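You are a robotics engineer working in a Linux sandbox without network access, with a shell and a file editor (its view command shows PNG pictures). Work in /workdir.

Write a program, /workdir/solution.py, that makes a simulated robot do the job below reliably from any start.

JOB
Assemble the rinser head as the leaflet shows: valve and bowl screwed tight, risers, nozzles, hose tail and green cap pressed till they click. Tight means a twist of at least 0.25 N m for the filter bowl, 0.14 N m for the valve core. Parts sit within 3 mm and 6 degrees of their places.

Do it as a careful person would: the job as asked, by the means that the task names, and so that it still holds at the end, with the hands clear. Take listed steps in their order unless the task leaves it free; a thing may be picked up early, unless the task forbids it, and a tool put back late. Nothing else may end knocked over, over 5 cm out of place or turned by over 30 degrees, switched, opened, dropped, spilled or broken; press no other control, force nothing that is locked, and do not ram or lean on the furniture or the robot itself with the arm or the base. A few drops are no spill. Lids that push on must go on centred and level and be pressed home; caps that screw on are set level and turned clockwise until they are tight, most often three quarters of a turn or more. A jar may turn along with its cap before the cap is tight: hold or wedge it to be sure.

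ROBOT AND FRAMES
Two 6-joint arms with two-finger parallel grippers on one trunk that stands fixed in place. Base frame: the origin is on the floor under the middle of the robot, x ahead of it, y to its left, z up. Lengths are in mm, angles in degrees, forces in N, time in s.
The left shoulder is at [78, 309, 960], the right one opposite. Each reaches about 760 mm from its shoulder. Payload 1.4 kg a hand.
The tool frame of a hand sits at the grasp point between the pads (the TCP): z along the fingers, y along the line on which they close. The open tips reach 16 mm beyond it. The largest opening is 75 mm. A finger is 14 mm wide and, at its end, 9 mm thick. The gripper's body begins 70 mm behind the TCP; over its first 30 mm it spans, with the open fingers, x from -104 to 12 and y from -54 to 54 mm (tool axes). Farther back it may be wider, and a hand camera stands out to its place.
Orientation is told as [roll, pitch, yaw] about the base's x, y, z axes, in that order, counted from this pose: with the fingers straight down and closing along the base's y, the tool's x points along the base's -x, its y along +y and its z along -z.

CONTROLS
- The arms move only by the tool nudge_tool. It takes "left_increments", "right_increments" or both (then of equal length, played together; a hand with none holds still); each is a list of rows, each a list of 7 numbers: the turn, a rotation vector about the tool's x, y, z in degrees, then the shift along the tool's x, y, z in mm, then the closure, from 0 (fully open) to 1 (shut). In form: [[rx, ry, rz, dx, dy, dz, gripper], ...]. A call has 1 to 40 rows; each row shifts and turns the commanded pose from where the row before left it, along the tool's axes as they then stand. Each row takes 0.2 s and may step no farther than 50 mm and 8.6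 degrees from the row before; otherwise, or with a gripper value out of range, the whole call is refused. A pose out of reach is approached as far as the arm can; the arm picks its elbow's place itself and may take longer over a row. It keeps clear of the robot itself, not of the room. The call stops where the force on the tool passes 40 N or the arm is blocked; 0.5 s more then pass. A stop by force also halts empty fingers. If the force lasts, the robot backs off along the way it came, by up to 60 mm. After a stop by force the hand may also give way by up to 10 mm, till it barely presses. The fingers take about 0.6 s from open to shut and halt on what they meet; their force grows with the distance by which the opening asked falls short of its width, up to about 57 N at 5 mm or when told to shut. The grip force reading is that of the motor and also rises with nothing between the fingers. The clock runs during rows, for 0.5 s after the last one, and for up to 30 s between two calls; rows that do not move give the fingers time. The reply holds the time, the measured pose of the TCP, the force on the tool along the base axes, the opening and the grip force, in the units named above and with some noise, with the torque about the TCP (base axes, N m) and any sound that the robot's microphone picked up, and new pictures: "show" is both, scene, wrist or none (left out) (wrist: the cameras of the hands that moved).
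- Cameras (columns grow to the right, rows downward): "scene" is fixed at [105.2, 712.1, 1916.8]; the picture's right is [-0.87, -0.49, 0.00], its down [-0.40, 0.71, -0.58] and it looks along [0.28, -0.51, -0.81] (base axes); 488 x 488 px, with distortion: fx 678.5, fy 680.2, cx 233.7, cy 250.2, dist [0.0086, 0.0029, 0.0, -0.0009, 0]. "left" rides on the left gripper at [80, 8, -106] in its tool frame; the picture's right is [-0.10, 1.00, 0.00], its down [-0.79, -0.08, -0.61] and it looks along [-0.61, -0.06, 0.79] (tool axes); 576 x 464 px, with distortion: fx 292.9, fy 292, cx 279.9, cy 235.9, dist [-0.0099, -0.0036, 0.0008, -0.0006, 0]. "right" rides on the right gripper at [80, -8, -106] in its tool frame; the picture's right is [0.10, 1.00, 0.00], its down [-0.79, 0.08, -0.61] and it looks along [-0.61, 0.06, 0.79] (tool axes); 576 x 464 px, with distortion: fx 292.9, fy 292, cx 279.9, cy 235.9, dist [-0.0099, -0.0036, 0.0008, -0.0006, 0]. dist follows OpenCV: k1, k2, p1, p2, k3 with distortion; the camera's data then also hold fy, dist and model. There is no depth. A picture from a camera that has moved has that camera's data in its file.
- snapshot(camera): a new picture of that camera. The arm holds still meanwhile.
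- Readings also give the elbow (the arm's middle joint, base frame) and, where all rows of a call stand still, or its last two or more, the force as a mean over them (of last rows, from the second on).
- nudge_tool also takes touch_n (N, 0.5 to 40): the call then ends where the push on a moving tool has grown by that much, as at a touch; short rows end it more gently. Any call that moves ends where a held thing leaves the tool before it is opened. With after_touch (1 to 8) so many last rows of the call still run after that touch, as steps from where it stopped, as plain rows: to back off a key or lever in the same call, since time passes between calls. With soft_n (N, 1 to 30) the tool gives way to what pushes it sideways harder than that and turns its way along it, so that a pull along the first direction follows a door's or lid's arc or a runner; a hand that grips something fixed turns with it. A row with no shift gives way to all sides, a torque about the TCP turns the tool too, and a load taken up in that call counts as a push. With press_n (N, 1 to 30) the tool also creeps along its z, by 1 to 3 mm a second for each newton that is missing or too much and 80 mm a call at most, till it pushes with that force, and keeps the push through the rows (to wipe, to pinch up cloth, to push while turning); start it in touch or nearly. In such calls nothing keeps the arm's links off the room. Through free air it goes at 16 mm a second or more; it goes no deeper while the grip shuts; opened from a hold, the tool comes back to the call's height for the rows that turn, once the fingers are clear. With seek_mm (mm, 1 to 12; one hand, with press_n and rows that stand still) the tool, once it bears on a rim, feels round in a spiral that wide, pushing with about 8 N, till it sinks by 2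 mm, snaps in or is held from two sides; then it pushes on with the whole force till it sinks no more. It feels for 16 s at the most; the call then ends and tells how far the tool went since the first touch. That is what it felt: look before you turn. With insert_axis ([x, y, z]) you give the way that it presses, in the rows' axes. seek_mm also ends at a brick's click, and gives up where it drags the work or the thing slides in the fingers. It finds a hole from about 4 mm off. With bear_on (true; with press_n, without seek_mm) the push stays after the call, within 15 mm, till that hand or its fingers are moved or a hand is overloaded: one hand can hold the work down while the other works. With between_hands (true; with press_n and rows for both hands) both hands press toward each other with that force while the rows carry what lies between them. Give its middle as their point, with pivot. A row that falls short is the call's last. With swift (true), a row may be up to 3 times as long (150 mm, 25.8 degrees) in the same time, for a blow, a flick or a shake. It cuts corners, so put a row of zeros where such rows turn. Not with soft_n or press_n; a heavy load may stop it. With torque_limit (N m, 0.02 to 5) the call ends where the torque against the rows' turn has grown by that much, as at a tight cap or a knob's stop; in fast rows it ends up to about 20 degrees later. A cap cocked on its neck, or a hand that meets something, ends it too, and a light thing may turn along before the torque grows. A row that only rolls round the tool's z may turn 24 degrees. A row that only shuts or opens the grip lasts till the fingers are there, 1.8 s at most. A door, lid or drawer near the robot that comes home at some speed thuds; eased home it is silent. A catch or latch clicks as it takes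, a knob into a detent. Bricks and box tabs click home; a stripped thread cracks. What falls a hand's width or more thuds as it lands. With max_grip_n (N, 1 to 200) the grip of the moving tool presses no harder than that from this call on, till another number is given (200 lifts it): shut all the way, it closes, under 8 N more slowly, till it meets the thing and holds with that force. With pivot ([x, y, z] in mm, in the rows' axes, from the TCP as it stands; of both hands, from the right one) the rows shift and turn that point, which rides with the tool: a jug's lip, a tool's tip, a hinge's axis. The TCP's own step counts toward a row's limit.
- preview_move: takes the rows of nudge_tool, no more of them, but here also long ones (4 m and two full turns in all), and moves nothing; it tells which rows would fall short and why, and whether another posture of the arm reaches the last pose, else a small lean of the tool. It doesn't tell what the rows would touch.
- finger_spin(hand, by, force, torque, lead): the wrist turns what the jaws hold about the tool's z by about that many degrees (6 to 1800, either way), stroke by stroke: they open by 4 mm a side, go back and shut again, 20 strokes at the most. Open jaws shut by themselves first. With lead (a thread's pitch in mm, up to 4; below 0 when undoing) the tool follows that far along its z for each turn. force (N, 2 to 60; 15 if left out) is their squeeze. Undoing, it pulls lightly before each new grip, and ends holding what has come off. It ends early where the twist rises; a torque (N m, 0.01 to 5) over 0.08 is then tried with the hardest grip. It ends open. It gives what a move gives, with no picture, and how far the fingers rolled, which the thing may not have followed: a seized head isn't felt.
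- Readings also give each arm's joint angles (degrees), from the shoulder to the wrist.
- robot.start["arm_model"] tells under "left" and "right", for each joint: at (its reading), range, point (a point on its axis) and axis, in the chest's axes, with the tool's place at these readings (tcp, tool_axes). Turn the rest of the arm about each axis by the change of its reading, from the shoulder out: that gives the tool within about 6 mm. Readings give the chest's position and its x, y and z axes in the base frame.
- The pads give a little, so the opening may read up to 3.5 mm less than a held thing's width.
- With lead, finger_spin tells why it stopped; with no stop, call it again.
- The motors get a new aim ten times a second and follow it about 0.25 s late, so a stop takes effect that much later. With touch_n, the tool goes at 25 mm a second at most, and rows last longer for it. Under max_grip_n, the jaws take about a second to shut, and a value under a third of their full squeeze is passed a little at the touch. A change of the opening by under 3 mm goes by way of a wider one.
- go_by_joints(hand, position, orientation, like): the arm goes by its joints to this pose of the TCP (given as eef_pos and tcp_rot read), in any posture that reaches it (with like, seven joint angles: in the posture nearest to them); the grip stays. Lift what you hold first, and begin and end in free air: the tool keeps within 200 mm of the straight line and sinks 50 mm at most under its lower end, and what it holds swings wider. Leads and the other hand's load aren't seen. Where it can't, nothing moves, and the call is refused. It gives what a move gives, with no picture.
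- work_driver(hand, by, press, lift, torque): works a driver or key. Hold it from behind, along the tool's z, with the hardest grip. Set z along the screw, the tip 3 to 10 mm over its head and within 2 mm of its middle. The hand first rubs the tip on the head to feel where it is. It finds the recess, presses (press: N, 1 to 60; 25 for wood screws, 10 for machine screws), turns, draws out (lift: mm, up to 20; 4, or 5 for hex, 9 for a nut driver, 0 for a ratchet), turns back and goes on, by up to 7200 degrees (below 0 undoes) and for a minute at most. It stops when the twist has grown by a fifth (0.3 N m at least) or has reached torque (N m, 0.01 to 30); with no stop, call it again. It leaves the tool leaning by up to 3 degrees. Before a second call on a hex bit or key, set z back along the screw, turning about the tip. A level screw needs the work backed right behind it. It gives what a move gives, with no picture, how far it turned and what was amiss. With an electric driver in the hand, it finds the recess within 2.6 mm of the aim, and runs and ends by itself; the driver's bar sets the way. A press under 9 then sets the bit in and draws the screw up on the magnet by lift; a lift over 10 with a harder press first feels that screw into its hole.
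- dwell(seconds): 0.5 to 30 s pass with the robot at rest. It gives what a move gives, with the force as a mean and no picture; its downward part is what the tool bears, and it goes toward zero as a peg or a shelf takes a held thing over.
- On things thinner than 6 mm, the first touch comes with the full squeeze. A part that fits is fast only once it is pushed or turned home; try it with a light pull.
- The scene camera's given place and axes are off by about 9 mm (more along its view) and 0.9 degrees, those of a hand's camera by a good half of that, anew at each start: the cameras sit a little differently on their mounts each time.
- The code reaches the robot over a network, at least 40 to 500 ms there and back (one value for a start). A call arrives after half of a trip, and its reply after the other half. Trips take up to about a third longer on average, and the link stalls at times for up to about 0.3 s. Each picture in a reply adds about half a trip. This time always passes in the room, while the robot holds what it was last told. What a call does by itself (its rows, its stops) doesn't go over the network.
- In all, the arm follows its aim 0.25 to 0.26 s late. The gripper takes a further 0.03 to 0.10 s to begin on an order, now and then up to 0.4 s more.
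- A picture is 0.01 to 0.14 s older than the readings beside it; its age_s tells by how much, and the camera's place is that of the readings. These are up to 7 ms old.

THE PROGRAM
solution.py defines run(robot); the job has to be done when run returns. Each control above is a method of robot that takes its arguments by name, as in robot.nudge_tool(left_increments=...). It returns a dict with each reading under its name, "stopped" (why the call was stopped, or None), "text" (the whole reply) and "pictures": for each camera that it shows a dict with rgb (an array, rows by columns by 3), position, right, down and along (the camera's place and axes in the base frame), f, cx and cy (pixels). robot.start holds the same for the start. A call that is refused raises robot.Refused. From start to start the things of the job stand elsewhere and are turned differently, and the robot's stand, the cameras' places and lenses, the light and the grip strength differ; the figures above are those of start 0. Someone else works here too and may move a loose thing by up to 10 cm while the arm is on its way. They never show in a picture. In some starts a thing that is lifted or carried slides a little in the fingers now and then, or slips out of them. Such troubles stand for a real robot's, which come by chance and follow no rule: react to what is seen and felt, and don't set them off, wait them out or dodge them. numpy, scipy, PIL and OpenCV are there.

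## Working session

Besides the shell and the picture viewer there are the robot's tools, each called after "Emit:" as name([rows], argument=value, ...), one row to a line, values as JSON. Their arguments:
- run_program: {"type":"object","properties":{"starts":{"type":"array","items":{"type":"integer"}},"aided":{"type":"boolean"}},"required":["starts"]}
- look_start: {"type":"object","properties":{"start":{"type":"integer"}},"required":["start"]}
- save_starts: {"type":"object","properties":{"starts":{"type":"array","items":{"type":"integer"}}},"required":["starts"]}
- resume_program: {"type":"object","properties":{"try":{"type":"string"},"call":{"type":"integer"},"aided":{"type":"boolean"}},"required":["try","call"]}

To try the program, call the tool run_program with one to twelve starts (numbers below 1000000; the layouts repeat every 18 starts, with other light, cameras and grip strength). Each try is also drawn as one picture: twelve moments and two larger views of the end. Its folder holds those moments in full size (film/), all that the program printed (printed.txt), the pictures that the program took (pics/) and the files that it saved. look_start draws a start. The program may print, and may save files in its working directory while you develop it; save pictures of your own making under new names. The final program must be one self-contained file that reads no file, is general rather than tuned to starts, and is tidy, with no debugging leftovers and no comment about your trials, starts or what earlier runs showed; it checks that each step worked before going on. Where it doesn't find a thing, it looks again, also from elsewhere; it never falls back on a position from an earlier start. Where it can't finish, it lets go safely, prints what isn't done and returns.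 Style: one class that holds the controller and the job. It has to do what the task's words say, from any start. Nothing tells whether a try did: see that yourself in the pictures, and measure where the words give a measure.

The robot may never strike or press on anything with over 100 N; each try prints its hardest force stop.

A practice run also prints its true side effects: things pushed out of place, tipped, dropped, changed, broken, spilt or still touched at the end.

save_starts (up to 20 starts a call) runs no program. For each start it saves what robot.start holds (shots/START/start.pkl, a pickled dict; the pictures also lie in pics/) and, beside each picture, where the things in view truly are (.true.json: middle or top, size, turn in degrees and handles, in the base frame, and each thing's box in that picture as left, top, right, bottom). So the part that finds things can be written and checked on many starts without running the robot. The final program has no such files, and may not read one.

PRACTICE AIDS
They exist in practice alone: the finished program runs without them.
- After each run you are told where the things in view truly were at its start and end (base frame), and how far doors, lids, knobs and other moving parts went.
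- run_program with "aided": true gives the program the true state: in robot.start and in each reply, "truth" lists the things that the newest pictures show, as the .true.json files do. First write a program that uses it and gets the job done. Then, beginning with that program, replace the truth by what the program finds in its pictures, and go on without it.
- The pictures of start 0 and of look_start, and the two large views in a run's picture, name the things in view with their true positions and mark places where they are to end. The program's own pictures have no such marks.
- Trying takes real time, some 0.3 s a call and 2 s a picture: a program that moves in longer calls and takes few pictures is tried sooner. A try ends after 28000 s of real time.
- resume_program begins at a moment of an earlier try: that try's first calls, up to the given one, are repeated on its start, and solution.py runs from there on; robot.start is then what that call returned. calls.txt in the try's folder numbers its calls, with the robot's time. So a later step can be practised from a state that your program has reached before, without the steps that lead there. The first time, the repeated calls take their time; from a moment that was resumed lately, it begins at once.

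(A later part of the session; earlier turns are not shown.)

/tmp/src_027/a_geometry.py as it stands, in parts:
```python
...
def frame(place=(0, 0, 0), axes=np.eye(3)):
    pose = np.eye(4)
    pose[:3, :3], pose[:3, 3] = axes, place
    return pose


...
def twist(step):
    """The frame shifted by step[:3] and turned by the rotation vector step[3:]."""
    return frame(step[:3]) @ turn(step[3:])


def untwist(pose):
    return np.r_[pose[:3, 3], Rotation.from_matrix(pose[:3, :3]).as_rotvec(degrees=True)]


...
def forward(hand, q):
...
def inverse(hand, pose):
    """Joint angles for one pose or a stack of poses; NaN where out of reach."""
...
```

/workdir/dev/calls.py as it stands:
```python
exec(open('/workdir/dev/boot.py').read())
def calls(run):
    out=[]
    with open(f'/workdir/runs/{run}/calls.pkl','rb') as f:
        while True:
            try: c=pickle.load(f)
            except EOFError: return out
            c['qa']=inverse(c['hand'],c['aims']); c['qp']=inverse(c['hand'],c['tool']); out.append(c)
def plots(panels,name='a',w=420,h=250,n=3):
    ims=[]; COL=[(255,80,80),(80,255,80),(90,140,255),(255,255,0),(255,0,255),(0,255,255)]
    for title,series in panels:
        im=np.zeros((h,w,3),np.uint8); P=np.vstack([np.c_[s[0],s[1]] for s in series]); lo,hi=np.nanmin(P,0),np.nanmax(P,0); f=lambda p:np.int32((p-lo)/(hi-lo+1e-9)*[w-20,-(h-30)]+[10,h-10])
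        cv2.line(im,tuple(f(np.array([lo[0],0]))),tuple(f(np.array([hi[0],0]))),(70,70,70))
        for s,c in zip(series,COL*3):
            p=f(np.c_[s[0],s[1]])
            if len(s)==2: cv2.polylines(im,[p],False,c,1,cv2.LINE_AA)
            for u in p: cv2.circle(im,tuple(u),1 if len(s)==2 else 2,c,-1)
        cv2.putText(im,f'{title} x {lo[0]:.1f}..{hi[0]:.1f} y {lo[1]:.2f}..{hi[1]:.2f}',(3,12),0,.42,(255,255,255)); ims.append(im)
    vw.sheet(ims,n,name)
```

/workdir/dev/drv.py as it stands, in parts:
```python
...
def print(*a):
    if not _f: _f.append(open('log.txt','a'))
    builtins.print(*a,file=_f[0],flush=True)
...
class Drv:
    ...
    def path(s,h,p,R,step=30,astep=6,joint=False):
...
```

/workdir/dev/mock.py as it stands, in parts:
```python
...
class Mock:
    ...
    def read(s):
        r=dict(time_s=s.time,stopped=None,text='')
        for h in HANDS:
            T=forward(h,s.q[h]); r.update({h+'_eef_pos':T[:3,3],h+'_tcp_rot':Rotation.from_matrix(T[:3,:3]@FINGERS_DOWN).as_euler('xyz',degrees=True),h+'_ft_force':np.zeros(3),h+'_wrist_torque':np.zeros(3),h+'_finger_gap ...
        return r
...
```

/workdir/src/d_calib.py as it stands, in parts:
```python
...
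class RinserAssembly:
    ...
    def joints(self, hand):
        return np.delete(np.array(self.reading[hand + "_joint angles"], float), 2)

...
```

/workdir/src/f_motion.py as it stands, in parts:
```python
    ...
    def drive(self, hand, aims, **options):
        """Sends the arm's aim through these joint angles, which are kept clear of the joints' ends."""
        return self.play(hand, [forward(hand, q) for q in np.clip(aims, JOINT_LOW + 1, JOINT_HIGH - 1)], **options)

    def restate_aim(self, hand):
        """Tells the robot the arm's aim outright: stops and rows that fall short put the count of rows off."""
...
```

View /workdir/v/a.png

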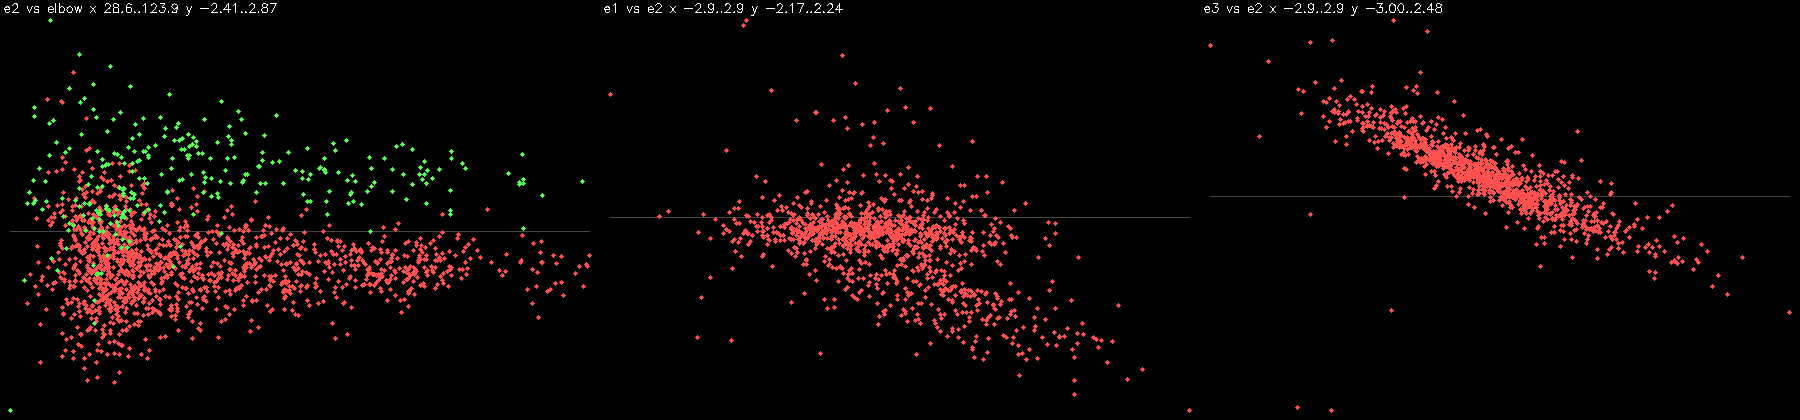

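```bash
cd /workdir; export OMP_NUM_THREADS=1 OPENBLAS_NUM_THREADS=1; cat > /tmp/s6.py <<'E'
exec(open('/workdir/dev/calls.py').read())
def rows_of(aims):
    rows=[];last=aims[0]
    for aim in aims[1:]:
        step=untwist(inv(last)@aim); count=int(max(norm(step[:3])/48,norm(step[3:])/8.4))+1
        for between in [last@twist(step*k/count) for k in range(1,count+1)]:
            rows.append(untwist(inv(last)@between)); last=between
    return np.array(rows)
RES=[(1,0),(.5,0),(.1,0),(0,.1),(0,.5),(0,1),(0,.05),(0,.01)]
out=[]
for d in sorted(glob.glob('/workdir/runs/02[69]_start*')):
    if not os.path.exists(d+'/calls.pkl'): continue
    C=calls(os.path.basename(d)); acc={}; seq=0; prev={}
    for b in C:
        h=b['hand']
        if 'go' in b['chain'][:3]: acc[h]=([b['aims'][-1]]*len(RES),0); seq+=1; prev[h]=b; continue
        if h not in acc or b['stop']: acc.pop(h,0); continue
        rows=rows_of(b['aims']); P,n=acc[h]; Q=[]
        for (rs,rr),p in zip(RES,P):
            for r in rows:
                r=r.copy()
                if rs: r[:3]=np.round(r[:3]/rs)*rs
                if rr: r[3:]=np.round(r[3:]/rr)*rr
                p=p@twist(r)
            Q.append(p)
        acc[h]=(Q,n+1); a=prev[h]; prev[h]=b
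        qa=b['qa']; q=(b['q']+b['qp'])/2
        if 'approach' in b['chain'][:3] and len(qa)>2 and np.isfinite(qa).all() and qa[-1,2]-qa[-3,2]>.6 and q[2]-a['q'][2]>.6 and 34<q[2]<75:
            k=264*252*np.sin(np.radians(q[2]-13.8))/495*np.pi/180
            out.append([seq+1000*int(d.split('start')[1])+100000*int(d.split('/')[-1][:3]),n,(q[2]-qa[-1,2]+.5)*k,*[(inverse(h,p)[2]-qa[-1,2])*k for p in Q],len(rows),norm(rows[:,:3],axis=1).sum()])
o=np.array(out); o=o[np.isfinite(o).all(1)&(abs(o[:,2])<4)]; print(len(o),'sd',o[:,2].std())
for i,r in enumerate(RES): print(r,'sd %.2f corr %.2f'%(o[:,3+i].std(),np.corrcoef(o[:,2],o[:,3+i])[0,1]))
for n in range(1,9): m=o[:,1]==n; print(n,m.sum(),'mean %.2f sd %.2f'%(o[m,2].mean(),o[m,2].std()))
m=(o[1:,0]==o[:-1,0])&(o[1:,1]==o[:-1,1]+1); print('consecutive corr',np.corrcoef(o[1:,2][m],o[:-1,2][m])[0,1],m.sum())
E
python3 /tmp/s6.py 2>&1 | grep -v Warn
```

```text
  for n in range(1,9): m=o[:,1]==n; print(n,m.sum(),'mean %.2f sd %.2f'%(o[m,2].mean(),o[m,2].std()))
  ret = ret.dtype.type(ret / rcount)
  ret = _var(a, axis=axis, dtype=dtype, out=out, ddof=ddof,
  arrmean = um.true_divide(arrmean, div, out=arrmean,
  ret = ret.dtype.type(ret / rcount)
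235 sd 0.7264737645493162
(1, 0) sd 0.78 corr -0.09
(0.5, 0) sd 0.34 corr 0.08
(0.1, 0) sd 0.08 corr 0.18
(0, 0.1) sd 0.35 corr 0.08
(0, 0.5) sd 2.20 corr 0.13
(0, 1) sd 3.97 corr 0.06
(0, 0.05) sd 0.18 corr -0.02
(0, 0.01) sd 0.03 corr 0.03
1 13 mean -0.00 sd 0.51
2 81 mean 0.28 sd 0.73
3 71 mean 0.15 sd 0.75
4 39 mean 0.04 sd 0.79
5 30 mean 0.19 sd 0.60
6 1 mean 0.47 sd 0.00
7 0 mean nan sd nan
8 0 mean nan sd nan
consecutive corr 0.37687289782566114 130
```

```bash
cd /workdir; export OMP_NUM_THREADS=1 OPENBLAS_NUM_THREADS=1; cat > /tmp/s7.py <<'E'
exec(open('/workdir/dev/calls.py').read())
import warnings; warnings.simplefilter('ignore')
out=[]; Z0=[]
def wr(h,P): return P[:3,3]-P[:3,:3]@WRIST_TO_TCP
for d in sorted(glob.glob('/workdir/runs/02[679]_start*')):
    if not os.path.exists(d+'/calls.pkl'): continue
    C=calls(os.path.basename(d))
    for a,b in zip(C,C[1:]):
        h=b['hand']
        if a['hand']!=h or b['stop'] or 'true' not in b: continue
        qa=b['qa']; q=(b['q']+b['qp'])/2
        if not np.isfinite(qa).all(): continue
        if np.abs(qa[-1]-qa[0]).max()<1e-6 and 'grip' not in b['chain'] and b['n']==a['n']+1: Z0.append(np.r_[q[2],b['q']-a['q']])
        if 'approach' in b['chain'][:3] and len(qa)>2 and qa[-1,2]-qa[-3,2]>.6 and q[2]-a['q'][2]>.6 and 34<q[2]<80:
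            k=264*252*np.sin(np.radians(q[2]-13.8))/495*np.pi/180
            A=b['aims'][-1]; eul=Rotation.from_matrix(A[:3,:3]@FINGERS_DOWN).as_euler('xyz',degrees=True); f=[]
            for rs,rr in((1,0),(2,0),(0,1),(0,.5)):
                e=np.round(eul/rr)*rr if rr else eul; p=np.round(A[:3,3]/rs)*rs if rs else A[:3,3]
                f.append((inverse(h,frame(p,Rotation.from_euler('xyz',e,degrees=True).as_matrix()@FINGERS_DOWN))[2]-qa[-1,2])*k)
            last=qa[-2]-qa[-3]
            out.append([(q[2]-qa[-1,2]+.5)*k,*f,*last,last[1:4].sum(),last[2]*k,len(qa),b['t']-a['t']-.2*(len(qa)-1),*(q-qa[-1])])
o=np.array(out); o=o[np.isfinite(o).all(1)&(abs(o[:,0])<3)]; print(len(o))
names='p1 p2 r1 r.5 l0 l1 l2 l3 l4 l5 lpitch lrad rows dt e0 e1 e2 e3 e4 e5'.split()
print({n:round(np.corrcoef(o[:,0],o[:,1+i])[0,1],2) for i,n in enumerate(names)})
Z0=np.array(Z0)
for lo,hi in((30,42),(42,50),(50,70),(70,130)):
    z=Z0[(Z0[:,0]>lo)&(Z0[:,0]<hi),1:]; print(lo,hi,len(z),'moved>.25',(abs(z)>.25).mean(0))
plots([(n,[(np.clip(o[:,1+names.index(n)],*np.percentile(o[:,1+names.index(n)],[1,99])),o[:,0],0)]) for n in('l1','l2','l3','l4','lpitch','lrad')],'a',600,330)
E
python3 /tmp/s7.py
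```

```text
1211
{'p1': np.float64(-0.06), 'p2': np.float64(0.05), 'r1': np.float64(-0.0), 'r.5': np.float64(-0.01), 'l0': np.float64(0.01), 'l1': np.float64(-0.02), 'l2': np.float64(0.1), 'l3': np.float64(0.05), 'l4': np.float64(-0.04), 'l5': np.float64(0.03), 'lpitch': np.float64(0.18), 'lrad': np.float64(0.06), 'rows': np.float64(-0.03), 'dt': np.float64(0.05), 'e0': np.float64(-0.05), 'e1': np.float64(-0.04), 'e2': np.float64(0.97), 'e3': np.float64(-0.82), 'e4': np.float64(0.0), 'e5': np.float64(-0.11)}
30 42 126 moved>.25 [0.   0.02 0.03 0.03 0.   0.  ]
42 50 160 moved>.25 [0.   0.   0.06 0.09 0.05 0.01]
50 70 234 moved>.25 [0.   0.03 0.04 0.09 0.06 0.  ]
70 130 256 moved>.25 [0.05 0.01 0.09 0.11 0.08 0.05]
```

View /workdir/v/a.png

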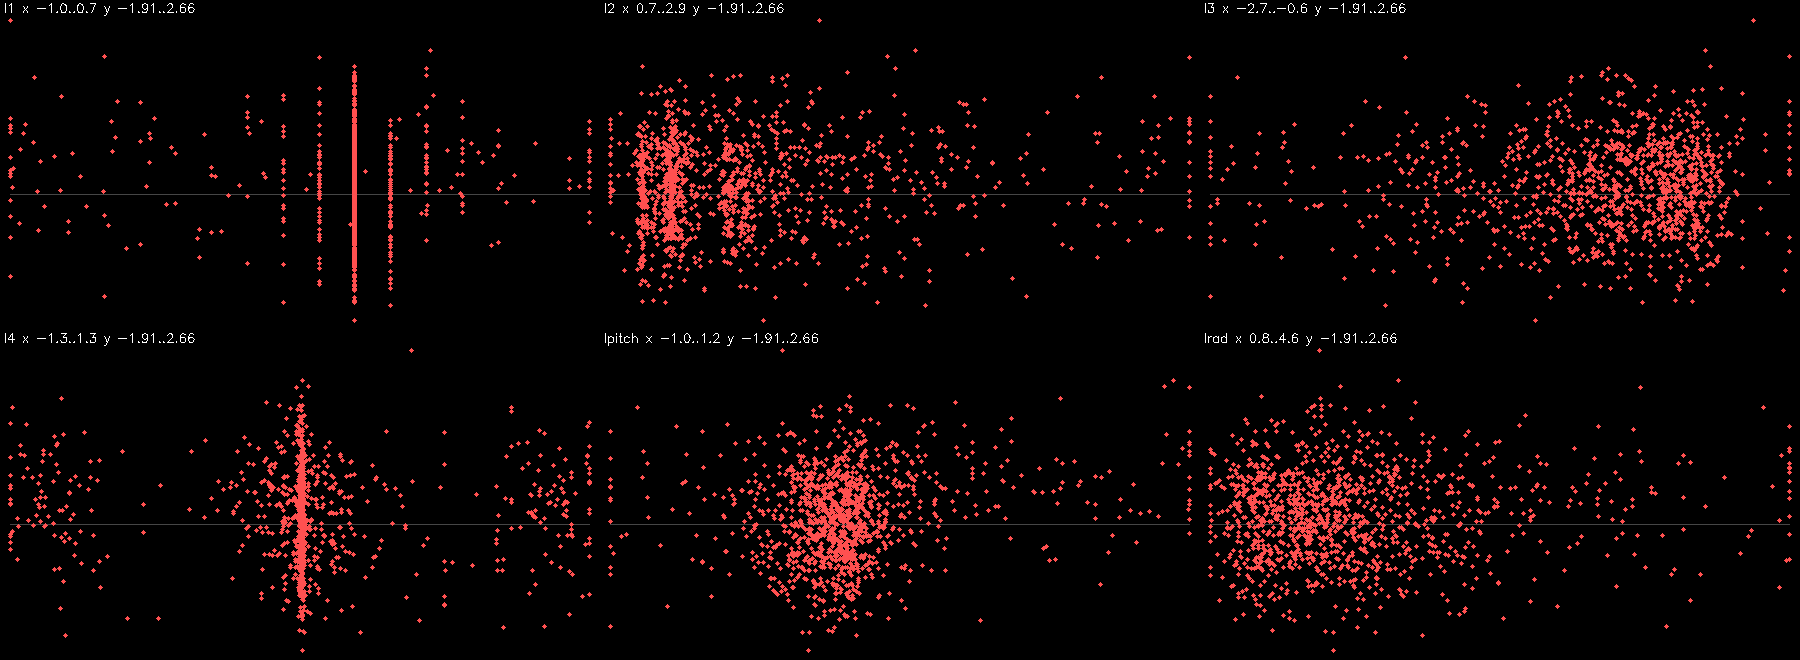

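```bash
cd /workdir; cp dev/exp_now.py dev/exp_short.py; cat > dev/exp_now.py <<'E'
def experiment(robot):
    J=Dev(robot); robot.verbose=0; h='right'
    q0=np.array([5.,46,44,80,90,0]); log(forward(h,q0)[:3,3])
    J.drive(h,list(np.linspace(J.joints(h),q0,14))); J.restate_aim(h)
    d=np.array([0,0,1,-1,0,0.])
    def nudge(qs,**o): J.drive(h,qs,**o)
    def byj(q): J.aim[h]=forward(h,q); J.restate_aim(h)
    modes={
     'plain':lambda:nudge([q0-5*d,q0-5*d,q0-2*d,q0,q0]),
     'joints':lambda:(nudge([q0-5*d]*2),byj(q0)),
     'touch':lambda:nudge([q0-5*d,q0-5*d,q0-2*d,q0,q0],touch_n=40),
     'small':lambda:(nudge([q0-5*d]*2),nudge([q0-k*d for k in (4,3,2,1.5,1,.7,.4,.2,.1,0)])),
     'one':lambda:(nudge([q0-3*d]*2),nudge([q0])),
     'swift':lambda:nudge([q0-5*d,q0-5*d,q0-2*d,q0,q0],swift=True),
    }
    names=list(modes); names=names[START%3::3]
    for name in names:
        R=[]
        for k in range(12):
            modes[name](); R.append(np.r_[J.joints(h)-q0,J.reading[h+'_ft_force'],J.reading['time_s']])
        R=np.array(R); log(name,'e2',R[:,2].round(1),'e3',R[:,3].round(1),'sd',R[:,:6].std(0),'dt',np.diff(R[:,-1]).mean().round(1))
E
```

```text
(no output)
```

Emit:
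run_program(starts=[0,1,2], aided=true)

```text
start 0: the program ran to its end; ended at 66 s after 38 calls; force stops 0; side effects: none; picture: runs/030_start0/film.png
truly, at the start (base frame, mm): rinser manifold middle [489.0, -247.0, 760.0], turned 141.0 degrees; bowl seal middle [490.0, 140.0, 759.0], turned -90.0 degrees; filter cartridge middle [517.0, 373.0, 770.0], turned 96.0 degrees; spray bar middle [560.0, 182.0, 762.0], turned -90.0 degrees; filter bowl middle [645.0, -52.0, 772.0], turned 45.0 degrees; hose tail middle [454.0, 352.0, 763.0], turned 88.0 degrees; valve core middle [564.0, 11.0, 769.0], turned 35.0 degrees; valve cap middle [648.0, 102.0, 750.0], turned 176.0 degrees; riser pipe middle [566.0, 58.0, 779.0], turned -80.0 degrees; riser pipe middle [442.0, -35.0, 770.0], turned -158.0 degrees; spray nozzle middle [441.0, 73.0, 762.0], turned -9.0 degrees; spray nozzle middle [613.0, 185.0, 753.0], turned -125.0 degrees; spray nozzle middle [473.0, -81.0, 753.0], turned -157.0 degrees; spray nozzle middle [380.0, -82.0, 753.0], turned -130.0 degrees; rinser parts board middle [490.0, 140.0, 753.0], turned -90.0 degrees
truly, at the end (base frame, mm): rinser manifold middle [489.0, -247.0, 760.0], turned 141.0 degrees; bowl seal middle [490.0, 140.0, 759.0], turned -90.0 degrees; filter cartridge middle [517.0, 373.0, 770.0], turned 96.0 degrees; spray bar middle [560.0, 182.0, 762.0], turned -90.0 degrees; filter bowl middle [645.0, -52.0, 772.0], turned 45.0 degrees; hose tail middle [454.0, 352.0, 763.0], turned 88.0 degrees; valve core middle [564.0, 11.0, 769.0], turned 35.0 degrees; valve cap middle [648.0, 102.0, 750.0], turned 176.0 degrees; riser pipe middle [566.0, 58.0, 779.0], turned -80.0 degrees; riser pipe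 middle [442.0, -35.0, 770.0], turned -158.0 degrees; spray nozzle middle [441.0, 73.0, 762.0], turned -9.0 degrees; spray nozzle middle [613.0, 185.0, 753.0], turned -125.0 degrees; spray nozzle middle [473.0, -81.0, 753.0], turned -157.0 degrees; spray nozzle middle [380.0, -82.0, 753.0], turned -130.0 degrees; rinser parts board middle [490.0, 140.0, 753.0], turned -90.0 degrees

start 1: the program ran to its end; ended at 47 s after 50 calls; force stops 0; side effects: none; picture: runs/030_start1/film.png
truly, at the start (base frame, mm): rinser manifold middle [510.0, -194.0, 760.0], turned 88.0 degrees; bowl seal middle [490.0, 240.0, 759.0], turned -90.0 degrees; filter cartridge middle [592.0, 138.0, 779.0], turned 121.0 degrees; spray bar middle [547.0, 400.0, 761.0], turned -75.0 degrees; filter bowl middle [551.0, 14.0, 772.0], turned 75.0 degrees; hose tail middle [381.0, -108.0, 763.0], turned 23.0 degrees; valve core middle [624.0, 46.0, 760.0], turned 124.0 degrees; valve cap middle [451.0, 69.0, 750.0], turned 125.0 degrees; riser pipe middle [450.0, 336.0, 779.0], turned 5.0 degrees; riser pipe middle [629.0, 217.0, 770.0], turned -128.0 degrees; spray nozzle middle [482.0, 405.0, 753.0], turned -110.0 degrees; spray nozzle middle [642.0, 99.0, 753.0], turned -89.0 degrees; spray nozzle middle [486.0, 196.0, 762.0], turned -46.0 degrees; spray nozzle middle [361.0, 199.0, 749.0], turned 81.0 degrees; rinser parts board middle [490.0, 240.0, 753.0], turned -90.0 degrees
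truly, at the end (base frame, mm): rinser manifold middle [510.0, -194.0, 760.0], turned 88.0 degrees; bowl seal middle [490.0, 240.0, 759.0], turned -90.0 degrees; filter cartridge middle [592.0, 138.0, 779.0], turned 121.0 degrees; spray bar middle [547.0, 400.0, 761.0], turned -75.0 degrees; filter bowl middle [551.0, 14.0, 772.0], turned 75.0 degrees; hose tail middle [381.0, -108.0, 763.0], turned 23.0 degrees; valve core middle [624.0, 46.0, 760.0], turned 124.0 degrees; valve cap middle [451.0, 69.0, 750.0], turned 125.0 degrees; riser pipe middle [629.0, 217.0, 770.0], turned -128.0 degrees; spray nozzle middle [482.0, 405.0, 753.0], turned -110.0 degrees; spray nozzle middle [642.0, 99.0, 753.0], turned -89.0 degrees; spray nozzle middle [486.0, 196.0, 762.0], turned -46.0 degrees; spray nozzle middle [361.0, 199.0, 749.0], turned 81.0 degrees; rinser parts board middle [490.0, 240.0, 753.0], turned -90.0 degrees; large printing plate middle [856.0, -375.0, 740.0], turned -90.0 degrees

start 2: the program ran to its end; ended at 61 s after 26 calls; force stops 0; side effects: none; picture: runs/030_start2/film.png
truly, at the start (base frame, mm): rinser manifold middle [503.0, -102.0, 760.0], turned -174.0 degrees; bowl seal middle [490.0, 240.0, 759.0], turned -90.0 degrees; filter cartridge middle [571.0, 313.0, 779.0], turned 156.0 degrees; spray bar middle [644.0, 337.0, 753.0], turned -95.0 degrees; filter bowl middle [641.0, 103.0, 772.0], turned 60.0 degrees; hose tail middle [586.0, 39.0, 763.0], turned -155.0 degrees; valve core middle [541.0, 482.0, 753.0], turned -2.0 degrees; valve cap middle [512.0, 69.0, 750.0], turned -106.0 degrees; riser pipe middle [370.0, 197.0, 770.0], turned 117.0 degrees; riser pipe middle [455.0, 430.0, 748.0],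 turned 3.0 degrees; spray nozzle middle [447.0, 208.0, 762.0], turned 174.0 degrees; spray nozzle middle [370.0, 113.0, 753.0], turned -114.0 degrees; spray nozzle middle [462.0, 28.0, 753.0], turned -54.0 degrees; spray nozzle middle [383.0, 70.0, 753.0], turned 107.0 degrees; rinser parts board middle [490.0, 240.0, 753.0], turned -90.0 degrees
truly, at the end (base frame, mm): rinser manifold middle [503.0, -102.0, 760.0], turned -174.0 degrees; bowl seal middle [490.0, 240.0, 759.0], turned -90.0 degrees; filter cartridge middle [571.0, 313.0, 779.0], turned 156.0 degrees; spray bar middle [644.0, 337.0, 753.0], turned -95.0 degrees; filter bowl middle [641.0, 103.0, 772.0], turned 60.0 degrees; hose tail middle [586.0, 39.0, 763.0], turned -155.0 degrees; valve core middle [541.0, 482.0, 753.0], turned -2.0 degrees; valve cap middle [512.0, 69.0, 750.0], turned -106.0 degrees; riser pipe middle [370.0, 197.0, 770.0], turned 117.0 degrees; riser pipe middle [455.0, 430.0, 748.0], turned 3.0 degrees; spray nozzle middle [447.0, 208.0, 762.0], turned 174.0 degrees; spray nozzle middle [370.0, 113.0, 753.0], turned -114.0 degrees; spray nozzle middle [462.0, 28.0, 753.0], turned -54.0 degrees; spray nozzle middle [383.0, 70.0, 753.0], turned 107.0 degrees; large printing plate middle [856.0, -375.0, 740.0], turned -90.0 degrees
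```

```bash
cd /workdir; cat runs/030_start*/log.txt
```

```text
[ 511.17 -260.53  959.13]
plain e2 [-0.2 -0.3  0.1  0.6  0.   0.4  0.   0.3  0.5  0.2  0.5 -0.1] e3 [ 0.3  0.3  0.1 -0.1  0.2  0.   0.2  0.  -0.2  0.  -0.1  0.2] sd [0.04 0.09 0.28 0.16 0.   0.  ] dt 1.6
small e2 [-0.2 -0.2  0.4  0.2 -0.2  0.  -0.2  0.1  0.2 -0.2  0.4  0. ] e3 [ 0.3  0.4  0.   0.1  0.3  0.1  0.3  0.2  0.   0.2 -0.1  0.2] sd [0.   0.08 0.22 0.14 0.   0.  ] dt 3.6
cpu 0 rss 102
[ 511.17 -260.53  959.13]
joints e2 [-0.1 -0.2 -0.5 -0.1 -0.2 -0.3 -0.1 -0.2 -0.5 -0.3 -0.4 -0.3] e3 [0.1 0.2 0.4 0.1 0.3 0.3 0.2 0.3 0.4 0.3 0.3 0.3] sd [0.06 0.03 0.14 0.09 0.   0.06] dt 1.8
one e2 [ 1.   0.8  0.5  0.4  0.8 -0.1 -1.  -1.6 -0.4 -1.2  0.2  0.3] e3 [-0.4 -0.4 -0.1 -0.1 -0.4  0.2  0.7  1.2  0.3  0.8  0.1  0. ] sd [0.07 0.17 0.82 0.49 0.   0.04] dt 1.8
cpu 0 rss 102
[ 511.17 -260.53  959.13]
touch e2 [ 0.8  0.7 -0.3  0.2  0.  -0.4  0.3 -0.1  0.4  0.7  0.2  0.2] e3 [-0.2 -0.1  0.4  0.   0.   0.2 -0.1  0.2  0.  -0.2  0.2  0.2] sd [0.04 0.2  0.37 0.18 0.   0.05] dt 2.9
swift e2 [-0.1 -0.1  0.   0.6 -0.1  0.7 -0.2 -0.1 -0.2  0.5 -0.1  0.6] e3 [ 0.2  0.3  0.1  0.   0.2 -0.3  0.3  0.3  0.2 -0.1  0.2 -0.2] sd [0.05 0.04 0.34 0.2  0.   0.  ] dt 1.8
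cpu 0 rss 102
```

```bash
cd /workdir; cat > dev/exp_now.py <<'E'
def experiment(robot):
    J=Dev(robot); robot.verbose=0; h='right'
    Q=np.array([5.,46,44,80,90,0]); rng=np.random.default_rng(1)
    J.drive(h,list(np.linspace(J.joints(h),Q,14))); J.restate_aim(h)
    d=np.array([0,0,1,-1,0,0.])
    def nudge(qs,**o): J.drive(h,qs,**o)
    def byj(q): J.aim[h]=forward(h,q); J.restate_aim(h)
    def e(q): return (J.joints(h)-q)[2]
    def one_then_zero(q):
        nudge([q-4*d]*2); nudge([q]); a=e(q); nudge([q]); b=e(q); nudge([q]*3); c=e(q); byj(q); return a,b,c,e(q)
    def trailing(n):
        def f(q): nudge([q-5*d]*2); nudge([q-2*d]+[q]*(n+1)); return e(q),
        return f
    def tiny(q): nudge([q-5*d]*2); nudge([q-2*d,q-.01*d,q]); return e(q),
    def by(q): nudge([q-5*d]*2); byj(q); return e(q),
    modes=[[('one',one_then_zero)],[('t0',trailing(0)),('t1',trailing(1))],[('t3',trailing(3)),('tiny',tiny)],[('by',by),('t1',trailing(1))]][START%4]
    for name,f in modes:
        R=np.array([f(Q+rng.uniform(-1,1,6)*[0,0,1,1,1,1]) for k in range(14)])
        for r in R.T: log(name,r.round(1),'mean %.2f sd %.2f'%(r.mean(),r.std()))
E
```

```text
(no output)
```

Emit:
run_program(starts=[0,1,2,3], aided=true)

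```text
start 0: the program ran to its end; ended at 67 s after 72 calls; force stops 0; side effects: none; picture: runs/031_start0/film.png
truly, at the start (base frame, mm): rinser manifold middle [489.0, -247.0, 760.0], turned 141.0 degrees; bowl seal middle [490.0, 140.0, 759.0], turned -90.0 degrees; filter cartridge middle [517.0, 373.0, 770.0], turned 96.0 degrees; spray bar middle [560.0, 182.0, 762.0], turned -90.0 degrees; filter bowl middle [645.0, -52.0, 772.0], turned 45.0 degrees; hose tail middle [454.0, 352.0, 763.0], turned 88.0 degrees; valve core middle [564.0, 11.0, 769.0], turned 35.0 degrees; valve cap middle [648.0, 102.0, 750.0], turned 176.0 degrees; riser pipe middle [566.0, 58.0, 779.0], turned -80.0 degrees; riser pipe middle [442.0, -35.0, 770.0], turned -158.0 degrees; spray nozzle middle [441.0, 73.0, 762.0], turned -9.0 degrees; spray nozzle middle [613.0, 185.0, 753.0], turned -125.0 degrees; spray nozzle middle [473.0, -81.0, 753.0], turned -157.0 degrees; spray nozzle middle [380.0, -82.0, 753.0], turned -130.0 degrees; rinser parts board middle [490.0, 140.0, 753.0], turned -90.0 degrees
truly, at the end (base frame, mm): rinser manifold middle [489.0, -247.0, 760.0], turned 141.0 degrees; bowl seal middle [490.0, 140.0, 759.0], turned -90.0 degrees; filter cartridge middle [517.0, 373.0, 770.0], turned 96.0 degrees; spray bar middle [560.0, 182.0, 762.0], turned -90.0 degrees; filter bowl middle [645.0, -52.0, 772.0], turned 45.0 degrees; hose tail middle [454.0, 352.0, 763.0], turned 88.0 degrees; valve core middle [564.0, 11.0, 769.0], turned 35.0 degrees; valve cap middle [648.0, 102.0, 750.0], turned 176.0 degrees; riser pipe middle [566.0, 58.0, 779.0], turned -80.0 degrees; riser pipe middle [442.0, -35.0, 770.0], turned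 -158.0 degrees; spray nozzle middle [441.0, 73.0, 762.0], turned -9.0 degrees; spray nozzle middle [613.0, 185.0, 753.0], turned -125.0 degrees; spray nozzle middle [473.0, -81.0, 753.0], turned -157.0 degrees; spray nozzle middle [380.0, -82.0, 753.0], turned -130.0 degrees; rinser parts board middle [490.0, 140.0, 753.0], turned -90.0 degrees

start 1: the program ran to its end; ended at 62 s after 58 calls; force stops 0; side effects: none; picture: runs/031_start1/film.png
truly, at the start (base frame, mm): rinser manifold middle [510.0, -194.0, 760.0], turned 88.0 degrees; bowl seal middle [490.0, 240.0, 759.0], turned -90.0 degrees; filter cartridge middle [592.0, 138.0, 779.0], turned 121.0 degrees; spray bar middle [547.0, 400.0, 761.0], turned -75.0 degrees; filter bowl middle [551.0, 14.0, 772.0], turned 75.0 degrees; hose tail middle [381.0, -108.0, 763.0], turned 23.0 degrees; valve core middle [624.0, 46.0, 760.0], turned 124.0 degrees; valve cap middle [451.0, 69.0, 750.0], turned 125.0 degrees; riser pipe middle [450.0, 336.0, 779.0], turned 5.0 degrees; riser pipe middle [629.0, 217.0, 770.0], turned -128.0 degrees; spray nozzle middle [482.0, 405.0, 753.0], turned -110.0 degrees; spray nozzle middle [642.0, 99.0, 753.0], turned -89.0 degrees; spray nozzle middle [486.0, 196.0, 762.0], turned -46.0 degrees; spray nozzle middle [361.0, 199.0, 749.0], turned 81.0 degrees; rinser parts board middle [490.0, 240.0, 753.0], turned -90.0 degrees
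truly, at the end (base frame, mm): rinser manifold middle [510.0, -194.0, 760.0], turned 88.0 degrees; bowl seal middle [490.0, 240.0, 759.0], turned -90.0 degrees; filter cartridge middle [592.0, 138.0, 779.0], turned 121.0 degrees; spray bar middle [547.0, 400.0, 761.0], turned -75.0 degrees; filter bowl middle [551.0, 14.0, 772.0], turned 75.0 degrees; hose tail middle [381.0, -108.0, 763.0], turned 23.0 degrees; valve core middle [624.0, 46.0, 760.0], turned 124.0 degrees; valve cap middle [451.0, 69.0, 750.0], turned 125.0 degrees; riser pipe middle [629.0, 217.0, 770.0], turned -128.0 degrees; spray nozzle middle [482.0, 405.0, 753.0], turned -110.0 degrees; spray nozzle middle [642.0, 99.0, 753.0], turned -89.0 degrees; spray nozzle middle [486.0, 196.0, 762.0], turned -46.0 degrees; spray nozzle middle [361.0, 199.0, 749.0], turned 81.0 degrees; rinser parts board middle [490.0, 240.0, 753.0], turned -90.0 degrees; large printing plate middle [856.0, -375.0, 740.0], turned -90.0 degrees

start 2: the program ran to its end; ended at 80 s after 58 calls; force stops 0; side effects: none; picture: runs/031_start2/film.png
truly, at the start (base frame, mm): rinser manifold middle [503.0, -102.0, 760.0], turned -174.0 degrees; bowl seal middle [490.0, 240.0, 759.0], turned -90.0 degrees; filter cartridge middle [571.0, 313.0, 779.0], turned 156.0 degrees; spray bar middle [644.0, 337.0, 753.0], turned -95.0 degrees; filter bowl middle [641.0, 103.0, 772.0], turned 60.0 degrees; hose tail middle [586.0, 39.0, 763.0], turned -155.0 degrees; valve core middle [541.0, 482.0, 753.0], turned -2.0 degrees; valve cap middle [512.0, 69.0, 750.0], turned -106.0 degrees; riser pipe middle [370.0, 197.0, 770.0], turned 117.0 degrees; riser pipe middle [455.0, 430.0, 748.0],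 turned 3.0 degrees; spray nozzle middle [447.0, 208.0, 762.0], turned 174.0 degrees; spray nozzle middle [370.0, 113.0, 753.0], turned -114.0 degrees; spray nozzle middle [462.0, 28.0, 753.0], turned -54.0 degrees; spray nozzle middle [383.0, 70.0, 753.0], turned 107.0 degrees; rinser parts board middle [490.0, 240.0, 753.0], turned -90.0 degrees
truly, at the end (base frame, mm): rinser manifold middle [503.0, -102.0, 760.0], turned -174.0 degrees; bowl seal middle [490.0, 240.0, 759.0], turned -90.0 degrees; filter cartridge middle [571.0, 313.0, 779.0], turned 156.0 degrees; spray bar middle [644.0, 337.0, 753.0], turned -95.0 degrees; filter bowl middle [641.0, 103.0, 772.0], turned 60.0 degrees; hose tail middle [586.0, 39.0, 763.0], turned -155.0 degrees; valve core middle [541.0, 482.0, 753.0], turned -2.0 degrees; valve cap middle [512.0, 69.0, 750.0], turned -106.0 degrees; riser pipe middle [370.0, 197.0, 770.0], turned 117.0 degrees; riser pipe middle [455.0, 430.0, 748.0], turned 3.0 degrees; spray nozzle middle [447.0, 208.0, 762.0], turned 174.0 degrees; spray nozzle middle [370.0, 113.0, 753.0], turned -114.0 degrees; spray nozzle middle [462.0, 28.0, 753.0], turned -54.0 degrees; spray nozzle middle [383.0, 70.0, 753.0], turned 107.0 degrees; large printing plate middle [856.0, -375.0, 740.0], turned -90.0 degrees

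start 3: the program ran to its end; ended at 59 s after 58 calls; force stops 0; side effects: none; picture: runs/031_start3/film.png
truly, at the start (base frame, mm): rinser manifold middle [432.0, -364.0, 760.0], turned -101.0 degrees; bowl seal middle [490.0, 90.0, 759.0], turned -90.0 degrees; filter cartridge middle [587.0, -228.0, 770.0], turned -119.0 degrees; spray bar middle [664.0, 156.0, 753.0], turned 88.0 degrees; filter bowl middle [564.0, 49.0, 781.0], turned -113.0 degrees; hose tail middle [607.0, -83.0, 763.0], turned -56.0 degrees; valve core middle [399.0, -79.0, 760.0], turned -143.0 degrees; valve cap middle [439.0, -152.0, 750.0], turned -104.0 degrees; riser pipe middle [496.0, 288.0, 770.0], turned 14.0 degrees; riser pipe middle [626.0, -30.0, 770.0], turned 156.0 degrees; spray nozzle middle [415.0, 305.0, 753.0], turned -73.0 degrees; spray nozzle middle [475.0, -78.0, 753.0], turned -114.0 degrees; spray nozzle middle [407.0, 263.0, 753.0], turned 14.0 degrees; spray nozzle middle [533.0, 172.0, 762.0], turned -5.0 degrees; rinser parts board middle [490.0, 90.0, 753.0], turned -90.0 degrees
truly, at the end (base frame, mm): rinser manifold middle [432.0, -364.0, 760.0], turned -101.0 degrees; bowl seal middle [490.0, 90.0, 759.0], turned -90.0 degrees; filter cartridge middle [587.0, -228.0, 770.0], turned -119.0 degrees; spray bar middle [664.0, 156.0, 753.0], turned 88.0 degrees; filter bowl middle [564.0, 49.0, 781.0], turned -113.0 degrees; hose tail middle [607.0, -83.0, 763.0], turned -56.0 degrees; valve core middle [399.0, -79.0, 760.0], turned -143.0 degrees; valve cap middle [439.0, -152.0, 750.0], turned -104.0 degrees; riser pipe middle [496.0, 288.0, 770.0], turned 14.0 degrees; riser pipe middle [626.0, -30.0, 770.0], turned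 156.0 degrees; spray nozzle middle [415.0, 305.0, 753.0], turned -73.0 degrees; spray nozzle middle [475.0, -78.0, 753.0], turned -114.0 degrees; spray nozzle middle [407.0, 263.0, 753.0], turned 14.0 degrees; spray nozzle middle [533.0, 172.0, 762.0], turned -5.0 degrees; rinser parts board middle [490.0, 90.0, 753.0], turned -90.0 degrees
```

```bash
cd /workdir; cat runs/031_start*/log.txt
```

```text
one [-0.9  0.2  0.6 -0.1  0.3  1.   0.2  0.  -0.7  0.1 -0.6 -0.4 -0.6  0.5] mean -0.03 sd 0.52
one [-0.9  0.2  0.6  0.1  0.3  1.1  0.2  0.  -0.7  0.2 -0.6 -0.4 -0.5  0.5] mean 0.01 sd 0.53
one [-0.8  0.3  0.6  0.2  0.3  1.1  0.2  0.  -0.7  0.2 -0.6 -0.4 -0.5  0.5] mean 0.03 sd 0.52
one [-0.5  0.3  0.7  0.2  0.3  1.1  0.2  0.  -0.7  0.2 -0.6 -0.2 -0.5  0.5] mean 0.07 sd 0.49
cpu 0 rss 103
t0 [ 0.3 -0.4 -1.1 -1.1  0.6 -0.8  1.2  0.4 -0.7  1.1  0.2 -0.   0.  -0.3] mean -0.04 sd 0.71
t1 [-0.3 -1.5  0.1  0.4 -1.  -0.7 -0.3 -1.  -0.5 -0.8  0.3  0.3  0.6 -0.6] mean -0.34 sd 0.60
cpu 0 rss 103
t3 [-0.7 -0.5 -0.5  0.5  0.1  1.   0.8  0.   0.   0.2  0.5  0.2  0.7  0.3] mean 0.19 sd 0.48
tiny [ 0.4 -0.3  0.1  0.2 -0.4 -1.6 -1.4 -0.4 -0.1 -0.2 -0.4  0.2  0.1 -1.4] mean -0.35 sd 0.63
cpu 0 rss 102
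by [ 0.3 -0.4 -0.  -0.3 -0.7 -0.1 -0.8  0.2  0.  -0.1 -0.2 -0.5 -0.4  0.2] mean -0.20 sd 0.32
t1 [ 0.1 -0.4  0.1  0.7 -0.   0.3  1.  -0.5  0.5  0.3 -0.3 -0.3  0.3  0.3] mean 0.17 sd 0.42
cpu 0 rss 103
```

```bash
cd /workdir; export OMP_NUM_THREADS=1 OPENBLAS_NUM_THREADS=1; cat > /tmp/s8.py <<'E'
exec(open('/workdir/dev/calls.py').read())
R=[]
for d in sorted(glob.glob('/workdir/runs/02[679]_start*')):
    C=calls(os.path.basename(d)); cur=None
    for a,b in zip(C,C[1:]):
        if 'lower' in b['chain'][:3] and 'dip' in a['chain'][:3]:
            if cur is None: cur=[b['held'],b['q'][2],b['q'][3],0,np.degrees(np.arcsin(b['tool'][2,0]))]
            cur[3]+=1
        if cur and ('release' in b['chain'] or 'put' in b['chain']): R.append(cur); cur=None
import collections
for lo,hi in((0,42),(42,50),(50,60),(60,80),(80,180)):
    r=[x for x in R if lo<=x[1]<hi]; print(lo,hi,len(r),'tries %.2f'%np.mean([x[3] for x in r]),' '.join(f'{x[0][:3]}{x[3]}' for x in r if x[3]>1))
E
python3 /tmp/s8.py; for r in 11 15 10 2; do python3 dev/br.py 029_start$r 700; done
```

```text
0 42 6 tries 1.67 noz2 sea3 tai2
42 50 24 tries 1.33 bar6 ris3 sea2
50 60 14 tries 1.00 
60 80 30 tries 1.03 sea2
80 180 14 tries 1.36 bar2 sea4 ris2
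11: ~nozL ~nozR ~nozL seaL0+ ~taiL taiR8 <fingers missed tail> taiR8 <fingers missed tail> taiR-15 <right hand's fingers met something> taiR-23+ END clicks 1 left 0 cpu 97 rss 271
15: ~nozL ~nozL ~nozL ~nozL OTHER ~nozL <no grasp reaches nozzle> LOOK-noz <no grasp reaches nozzle> LOOK-noz <no grasp reaches nozzle> <no grasp reaches nozzle> END clicks 0 left 7 cpu 95 rss 271
10: ~nozR <right hand met something> ~nozR <right hand met something> ~nozR ~nozR ~nozL ~nozL OTHER ~nozL ~carL ~bowR OTHER ~bowR ~seaL seaR0-- <seal sits awry in fingers> seaR0 <fingers missed seal> seaR-15 OTHER seaR0+ ~taiL taiR8 OTHER taiR0 OTHER taiR0+ END clicks 1 left 0 cpu 129 rss 271
2: ~risL ~corL seaL0 <manifold is not where it was> seaL0--+ ~taiL taiR-23+ END clicks 1 left 0 cpu 74 rss 271
```

```bash
cd /workdir; export OMP_NUM_THREADS=1 OPENBLAS_NUM_THREADS=1; grep -n -A45 "MOVE tail" runs/029_start11/log.txt | cut -c1-190 | head -48; ls runs/029_start11/my | grep tail.jpg | tr '\n' ' '
```

```text
38:MOVE tail left to [518.  -4. 740.] -23 > -23 cost 18 t 321.9
39-  bearings True [ 0.8 -0.5  3.2]
40-  ## track tail err [ 0.4 -1.3 -0.2] tilt 0.0/0 yaw -97.0  [ 0.2 -1.1  0.2] same
41-  arrive 1 [-0.5 -0.5 0.6]
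42-  ## held tail err [ 0.2 -3.  -0.1] tilt 0.8/1 yaw -98.0  d [-0.8 -0.2  0.4 -0.4] q 0.61 s 1.46
43-  ## held tail err [-0.1 -4.4  1.6] tilt 1.0/1 yaw -19.0 [106.4 -97.7   4.4] d [ 0.5 -0.1 -1.2  0.8] q 0.70 s 1.45
44-  bearings False [0. 0. 0.]
45:MOVE tail right final 8 > 8 cost 10 t 363.9
46-  bearings True [ 1.5 -0.8  0.3]
47-  ## track tail err [ 0.2 -0.5  0.3] tilt 0.0/0 yaw -18.0 [ 109.2 -101.9  -24.6] [1.8 4.3 0.3] same
48-  arrive 2 [-0.  0.6 0.9]
49-SETBACK the fingers missed the tail | advance pick grip t 389.9
50-LOOKOVER
51-  bearings True [ 0.6 -1.  -0.6]
52-  bearings True [-0.  -0.1 -0.1]
53-  bearings True [ 1.4 -0.4 -0.2]
54-  bearings True [0.2 0.3 0. ]
55:MOVE tail right final 8 > 8 cost 12 t 403.2
56-  bearings True [ 0.6 -0.8 -0. ]
57-  ## track tail err [ 0.6 -0.7  0.5] tilt 0.0/0 yaw -18.0 [ 108.2 -100.8  -24.6] [-0.6 -1.2  0.2] same
58-  arrive 8 [0.5 -0.2 -0.3]
59-SETBACK the fingers missed the tail | advance pick grip t 431.2
60-LOOKOVER
61-  bearings True [ 0.6 -0.6 -0.5]
62-  bearings True [-0.1 -0.1 -0.1]
63-  bearings True [ 1.4 -0.1 -0.2]
64-  bearings True [0.3 0.3 0. ]
65:MOVE tail right final -15 > -15 cost 13 t 444.1
66-  bearings True [ 1.  -1.8  1.1]
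67-  ## track tail err [1.4 0.4 0.1] tilt 0.0/0 yaw -19.0 [ 108.2 -101.8  -24.6] [ 1.8  1.1 -0.4] same
68-SETBACK the right hand's fingers met something | advance pick arrive arrive t 471.9
69-LOOKOVER
70-  bearings True [ 0.8 -0.6 -0.6]
71-  bearings True [-0.1 -0.1 -0.1]
72-  bearings True [ 1.4 -0.4 -0.1]
73-  bearings True [0.3 0.3 0. ]
74:MOVE tail right final -22 > -23 cost 14 t 482.9
75-  bearings True [ 0.5 -1.6 -0.5]
76-  ## track tail err [ 0.4 -0.6 -0. ] tilt 0.0/0 yaw -19.0 [ 108.2 -101.8  -24.6] [-1.  -1.  -0.1] same
77-  arrive 5 [1.1 0.2 0.8]
78-  ## held tail err [ 1.3 -0.6  0.3] tilt 1.3/1 yaw -18.0 [107.4 -98.7   5.4] d [ 0.5  0.2 -0.1 -0.2] q 0.93 s 1.73
79-  ## held tail err [-0.5  1.5 -1.1] tilt 0.5/1 yaw 51.0 [-92.6 -34.6  24.4] d [-0.1  0.1  0.3  0. ] q 0.71 s 1.65
80-  bearings True [1.  0.2 1. ]
81-  ## held tail err [0.8 1.1 0.6] tilt 0.6/1 yaw 51.0 [-92.8 -36.6  11.4] d [-0.  0.  0. -0.] q 0.66 s 1.61
82-  bearings True [-0.1  0.1  0.1]
83-  TRY tail True n 3 [-0.9 -0.5 4.8] [0.7 1.9 -0.] low 18:[0.8 -0.2 -12.9] clicks 0
84-[300] 543.8 drive<push r2  F=[3.4, 1.0, 7.5] g=18.3/55.1 heard: snap
85-   low 18:[0.8 -0.2 -12.9] press 8.0 [0.4 1.8 0.1] clicks 1 / 1
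0177_look_tail.jpg 0185_held_tail.jpg 0188_held_tail.jpg 0203_look_tail.jpg 0220_look_tail.jpg 0243_look_tail.jpg 0267_look_tail.jpg 0279_held_tail.jpg 0282_held_tail.jpg 0285_held_tail.jpg 0304_fitted_tail.jpg 
```

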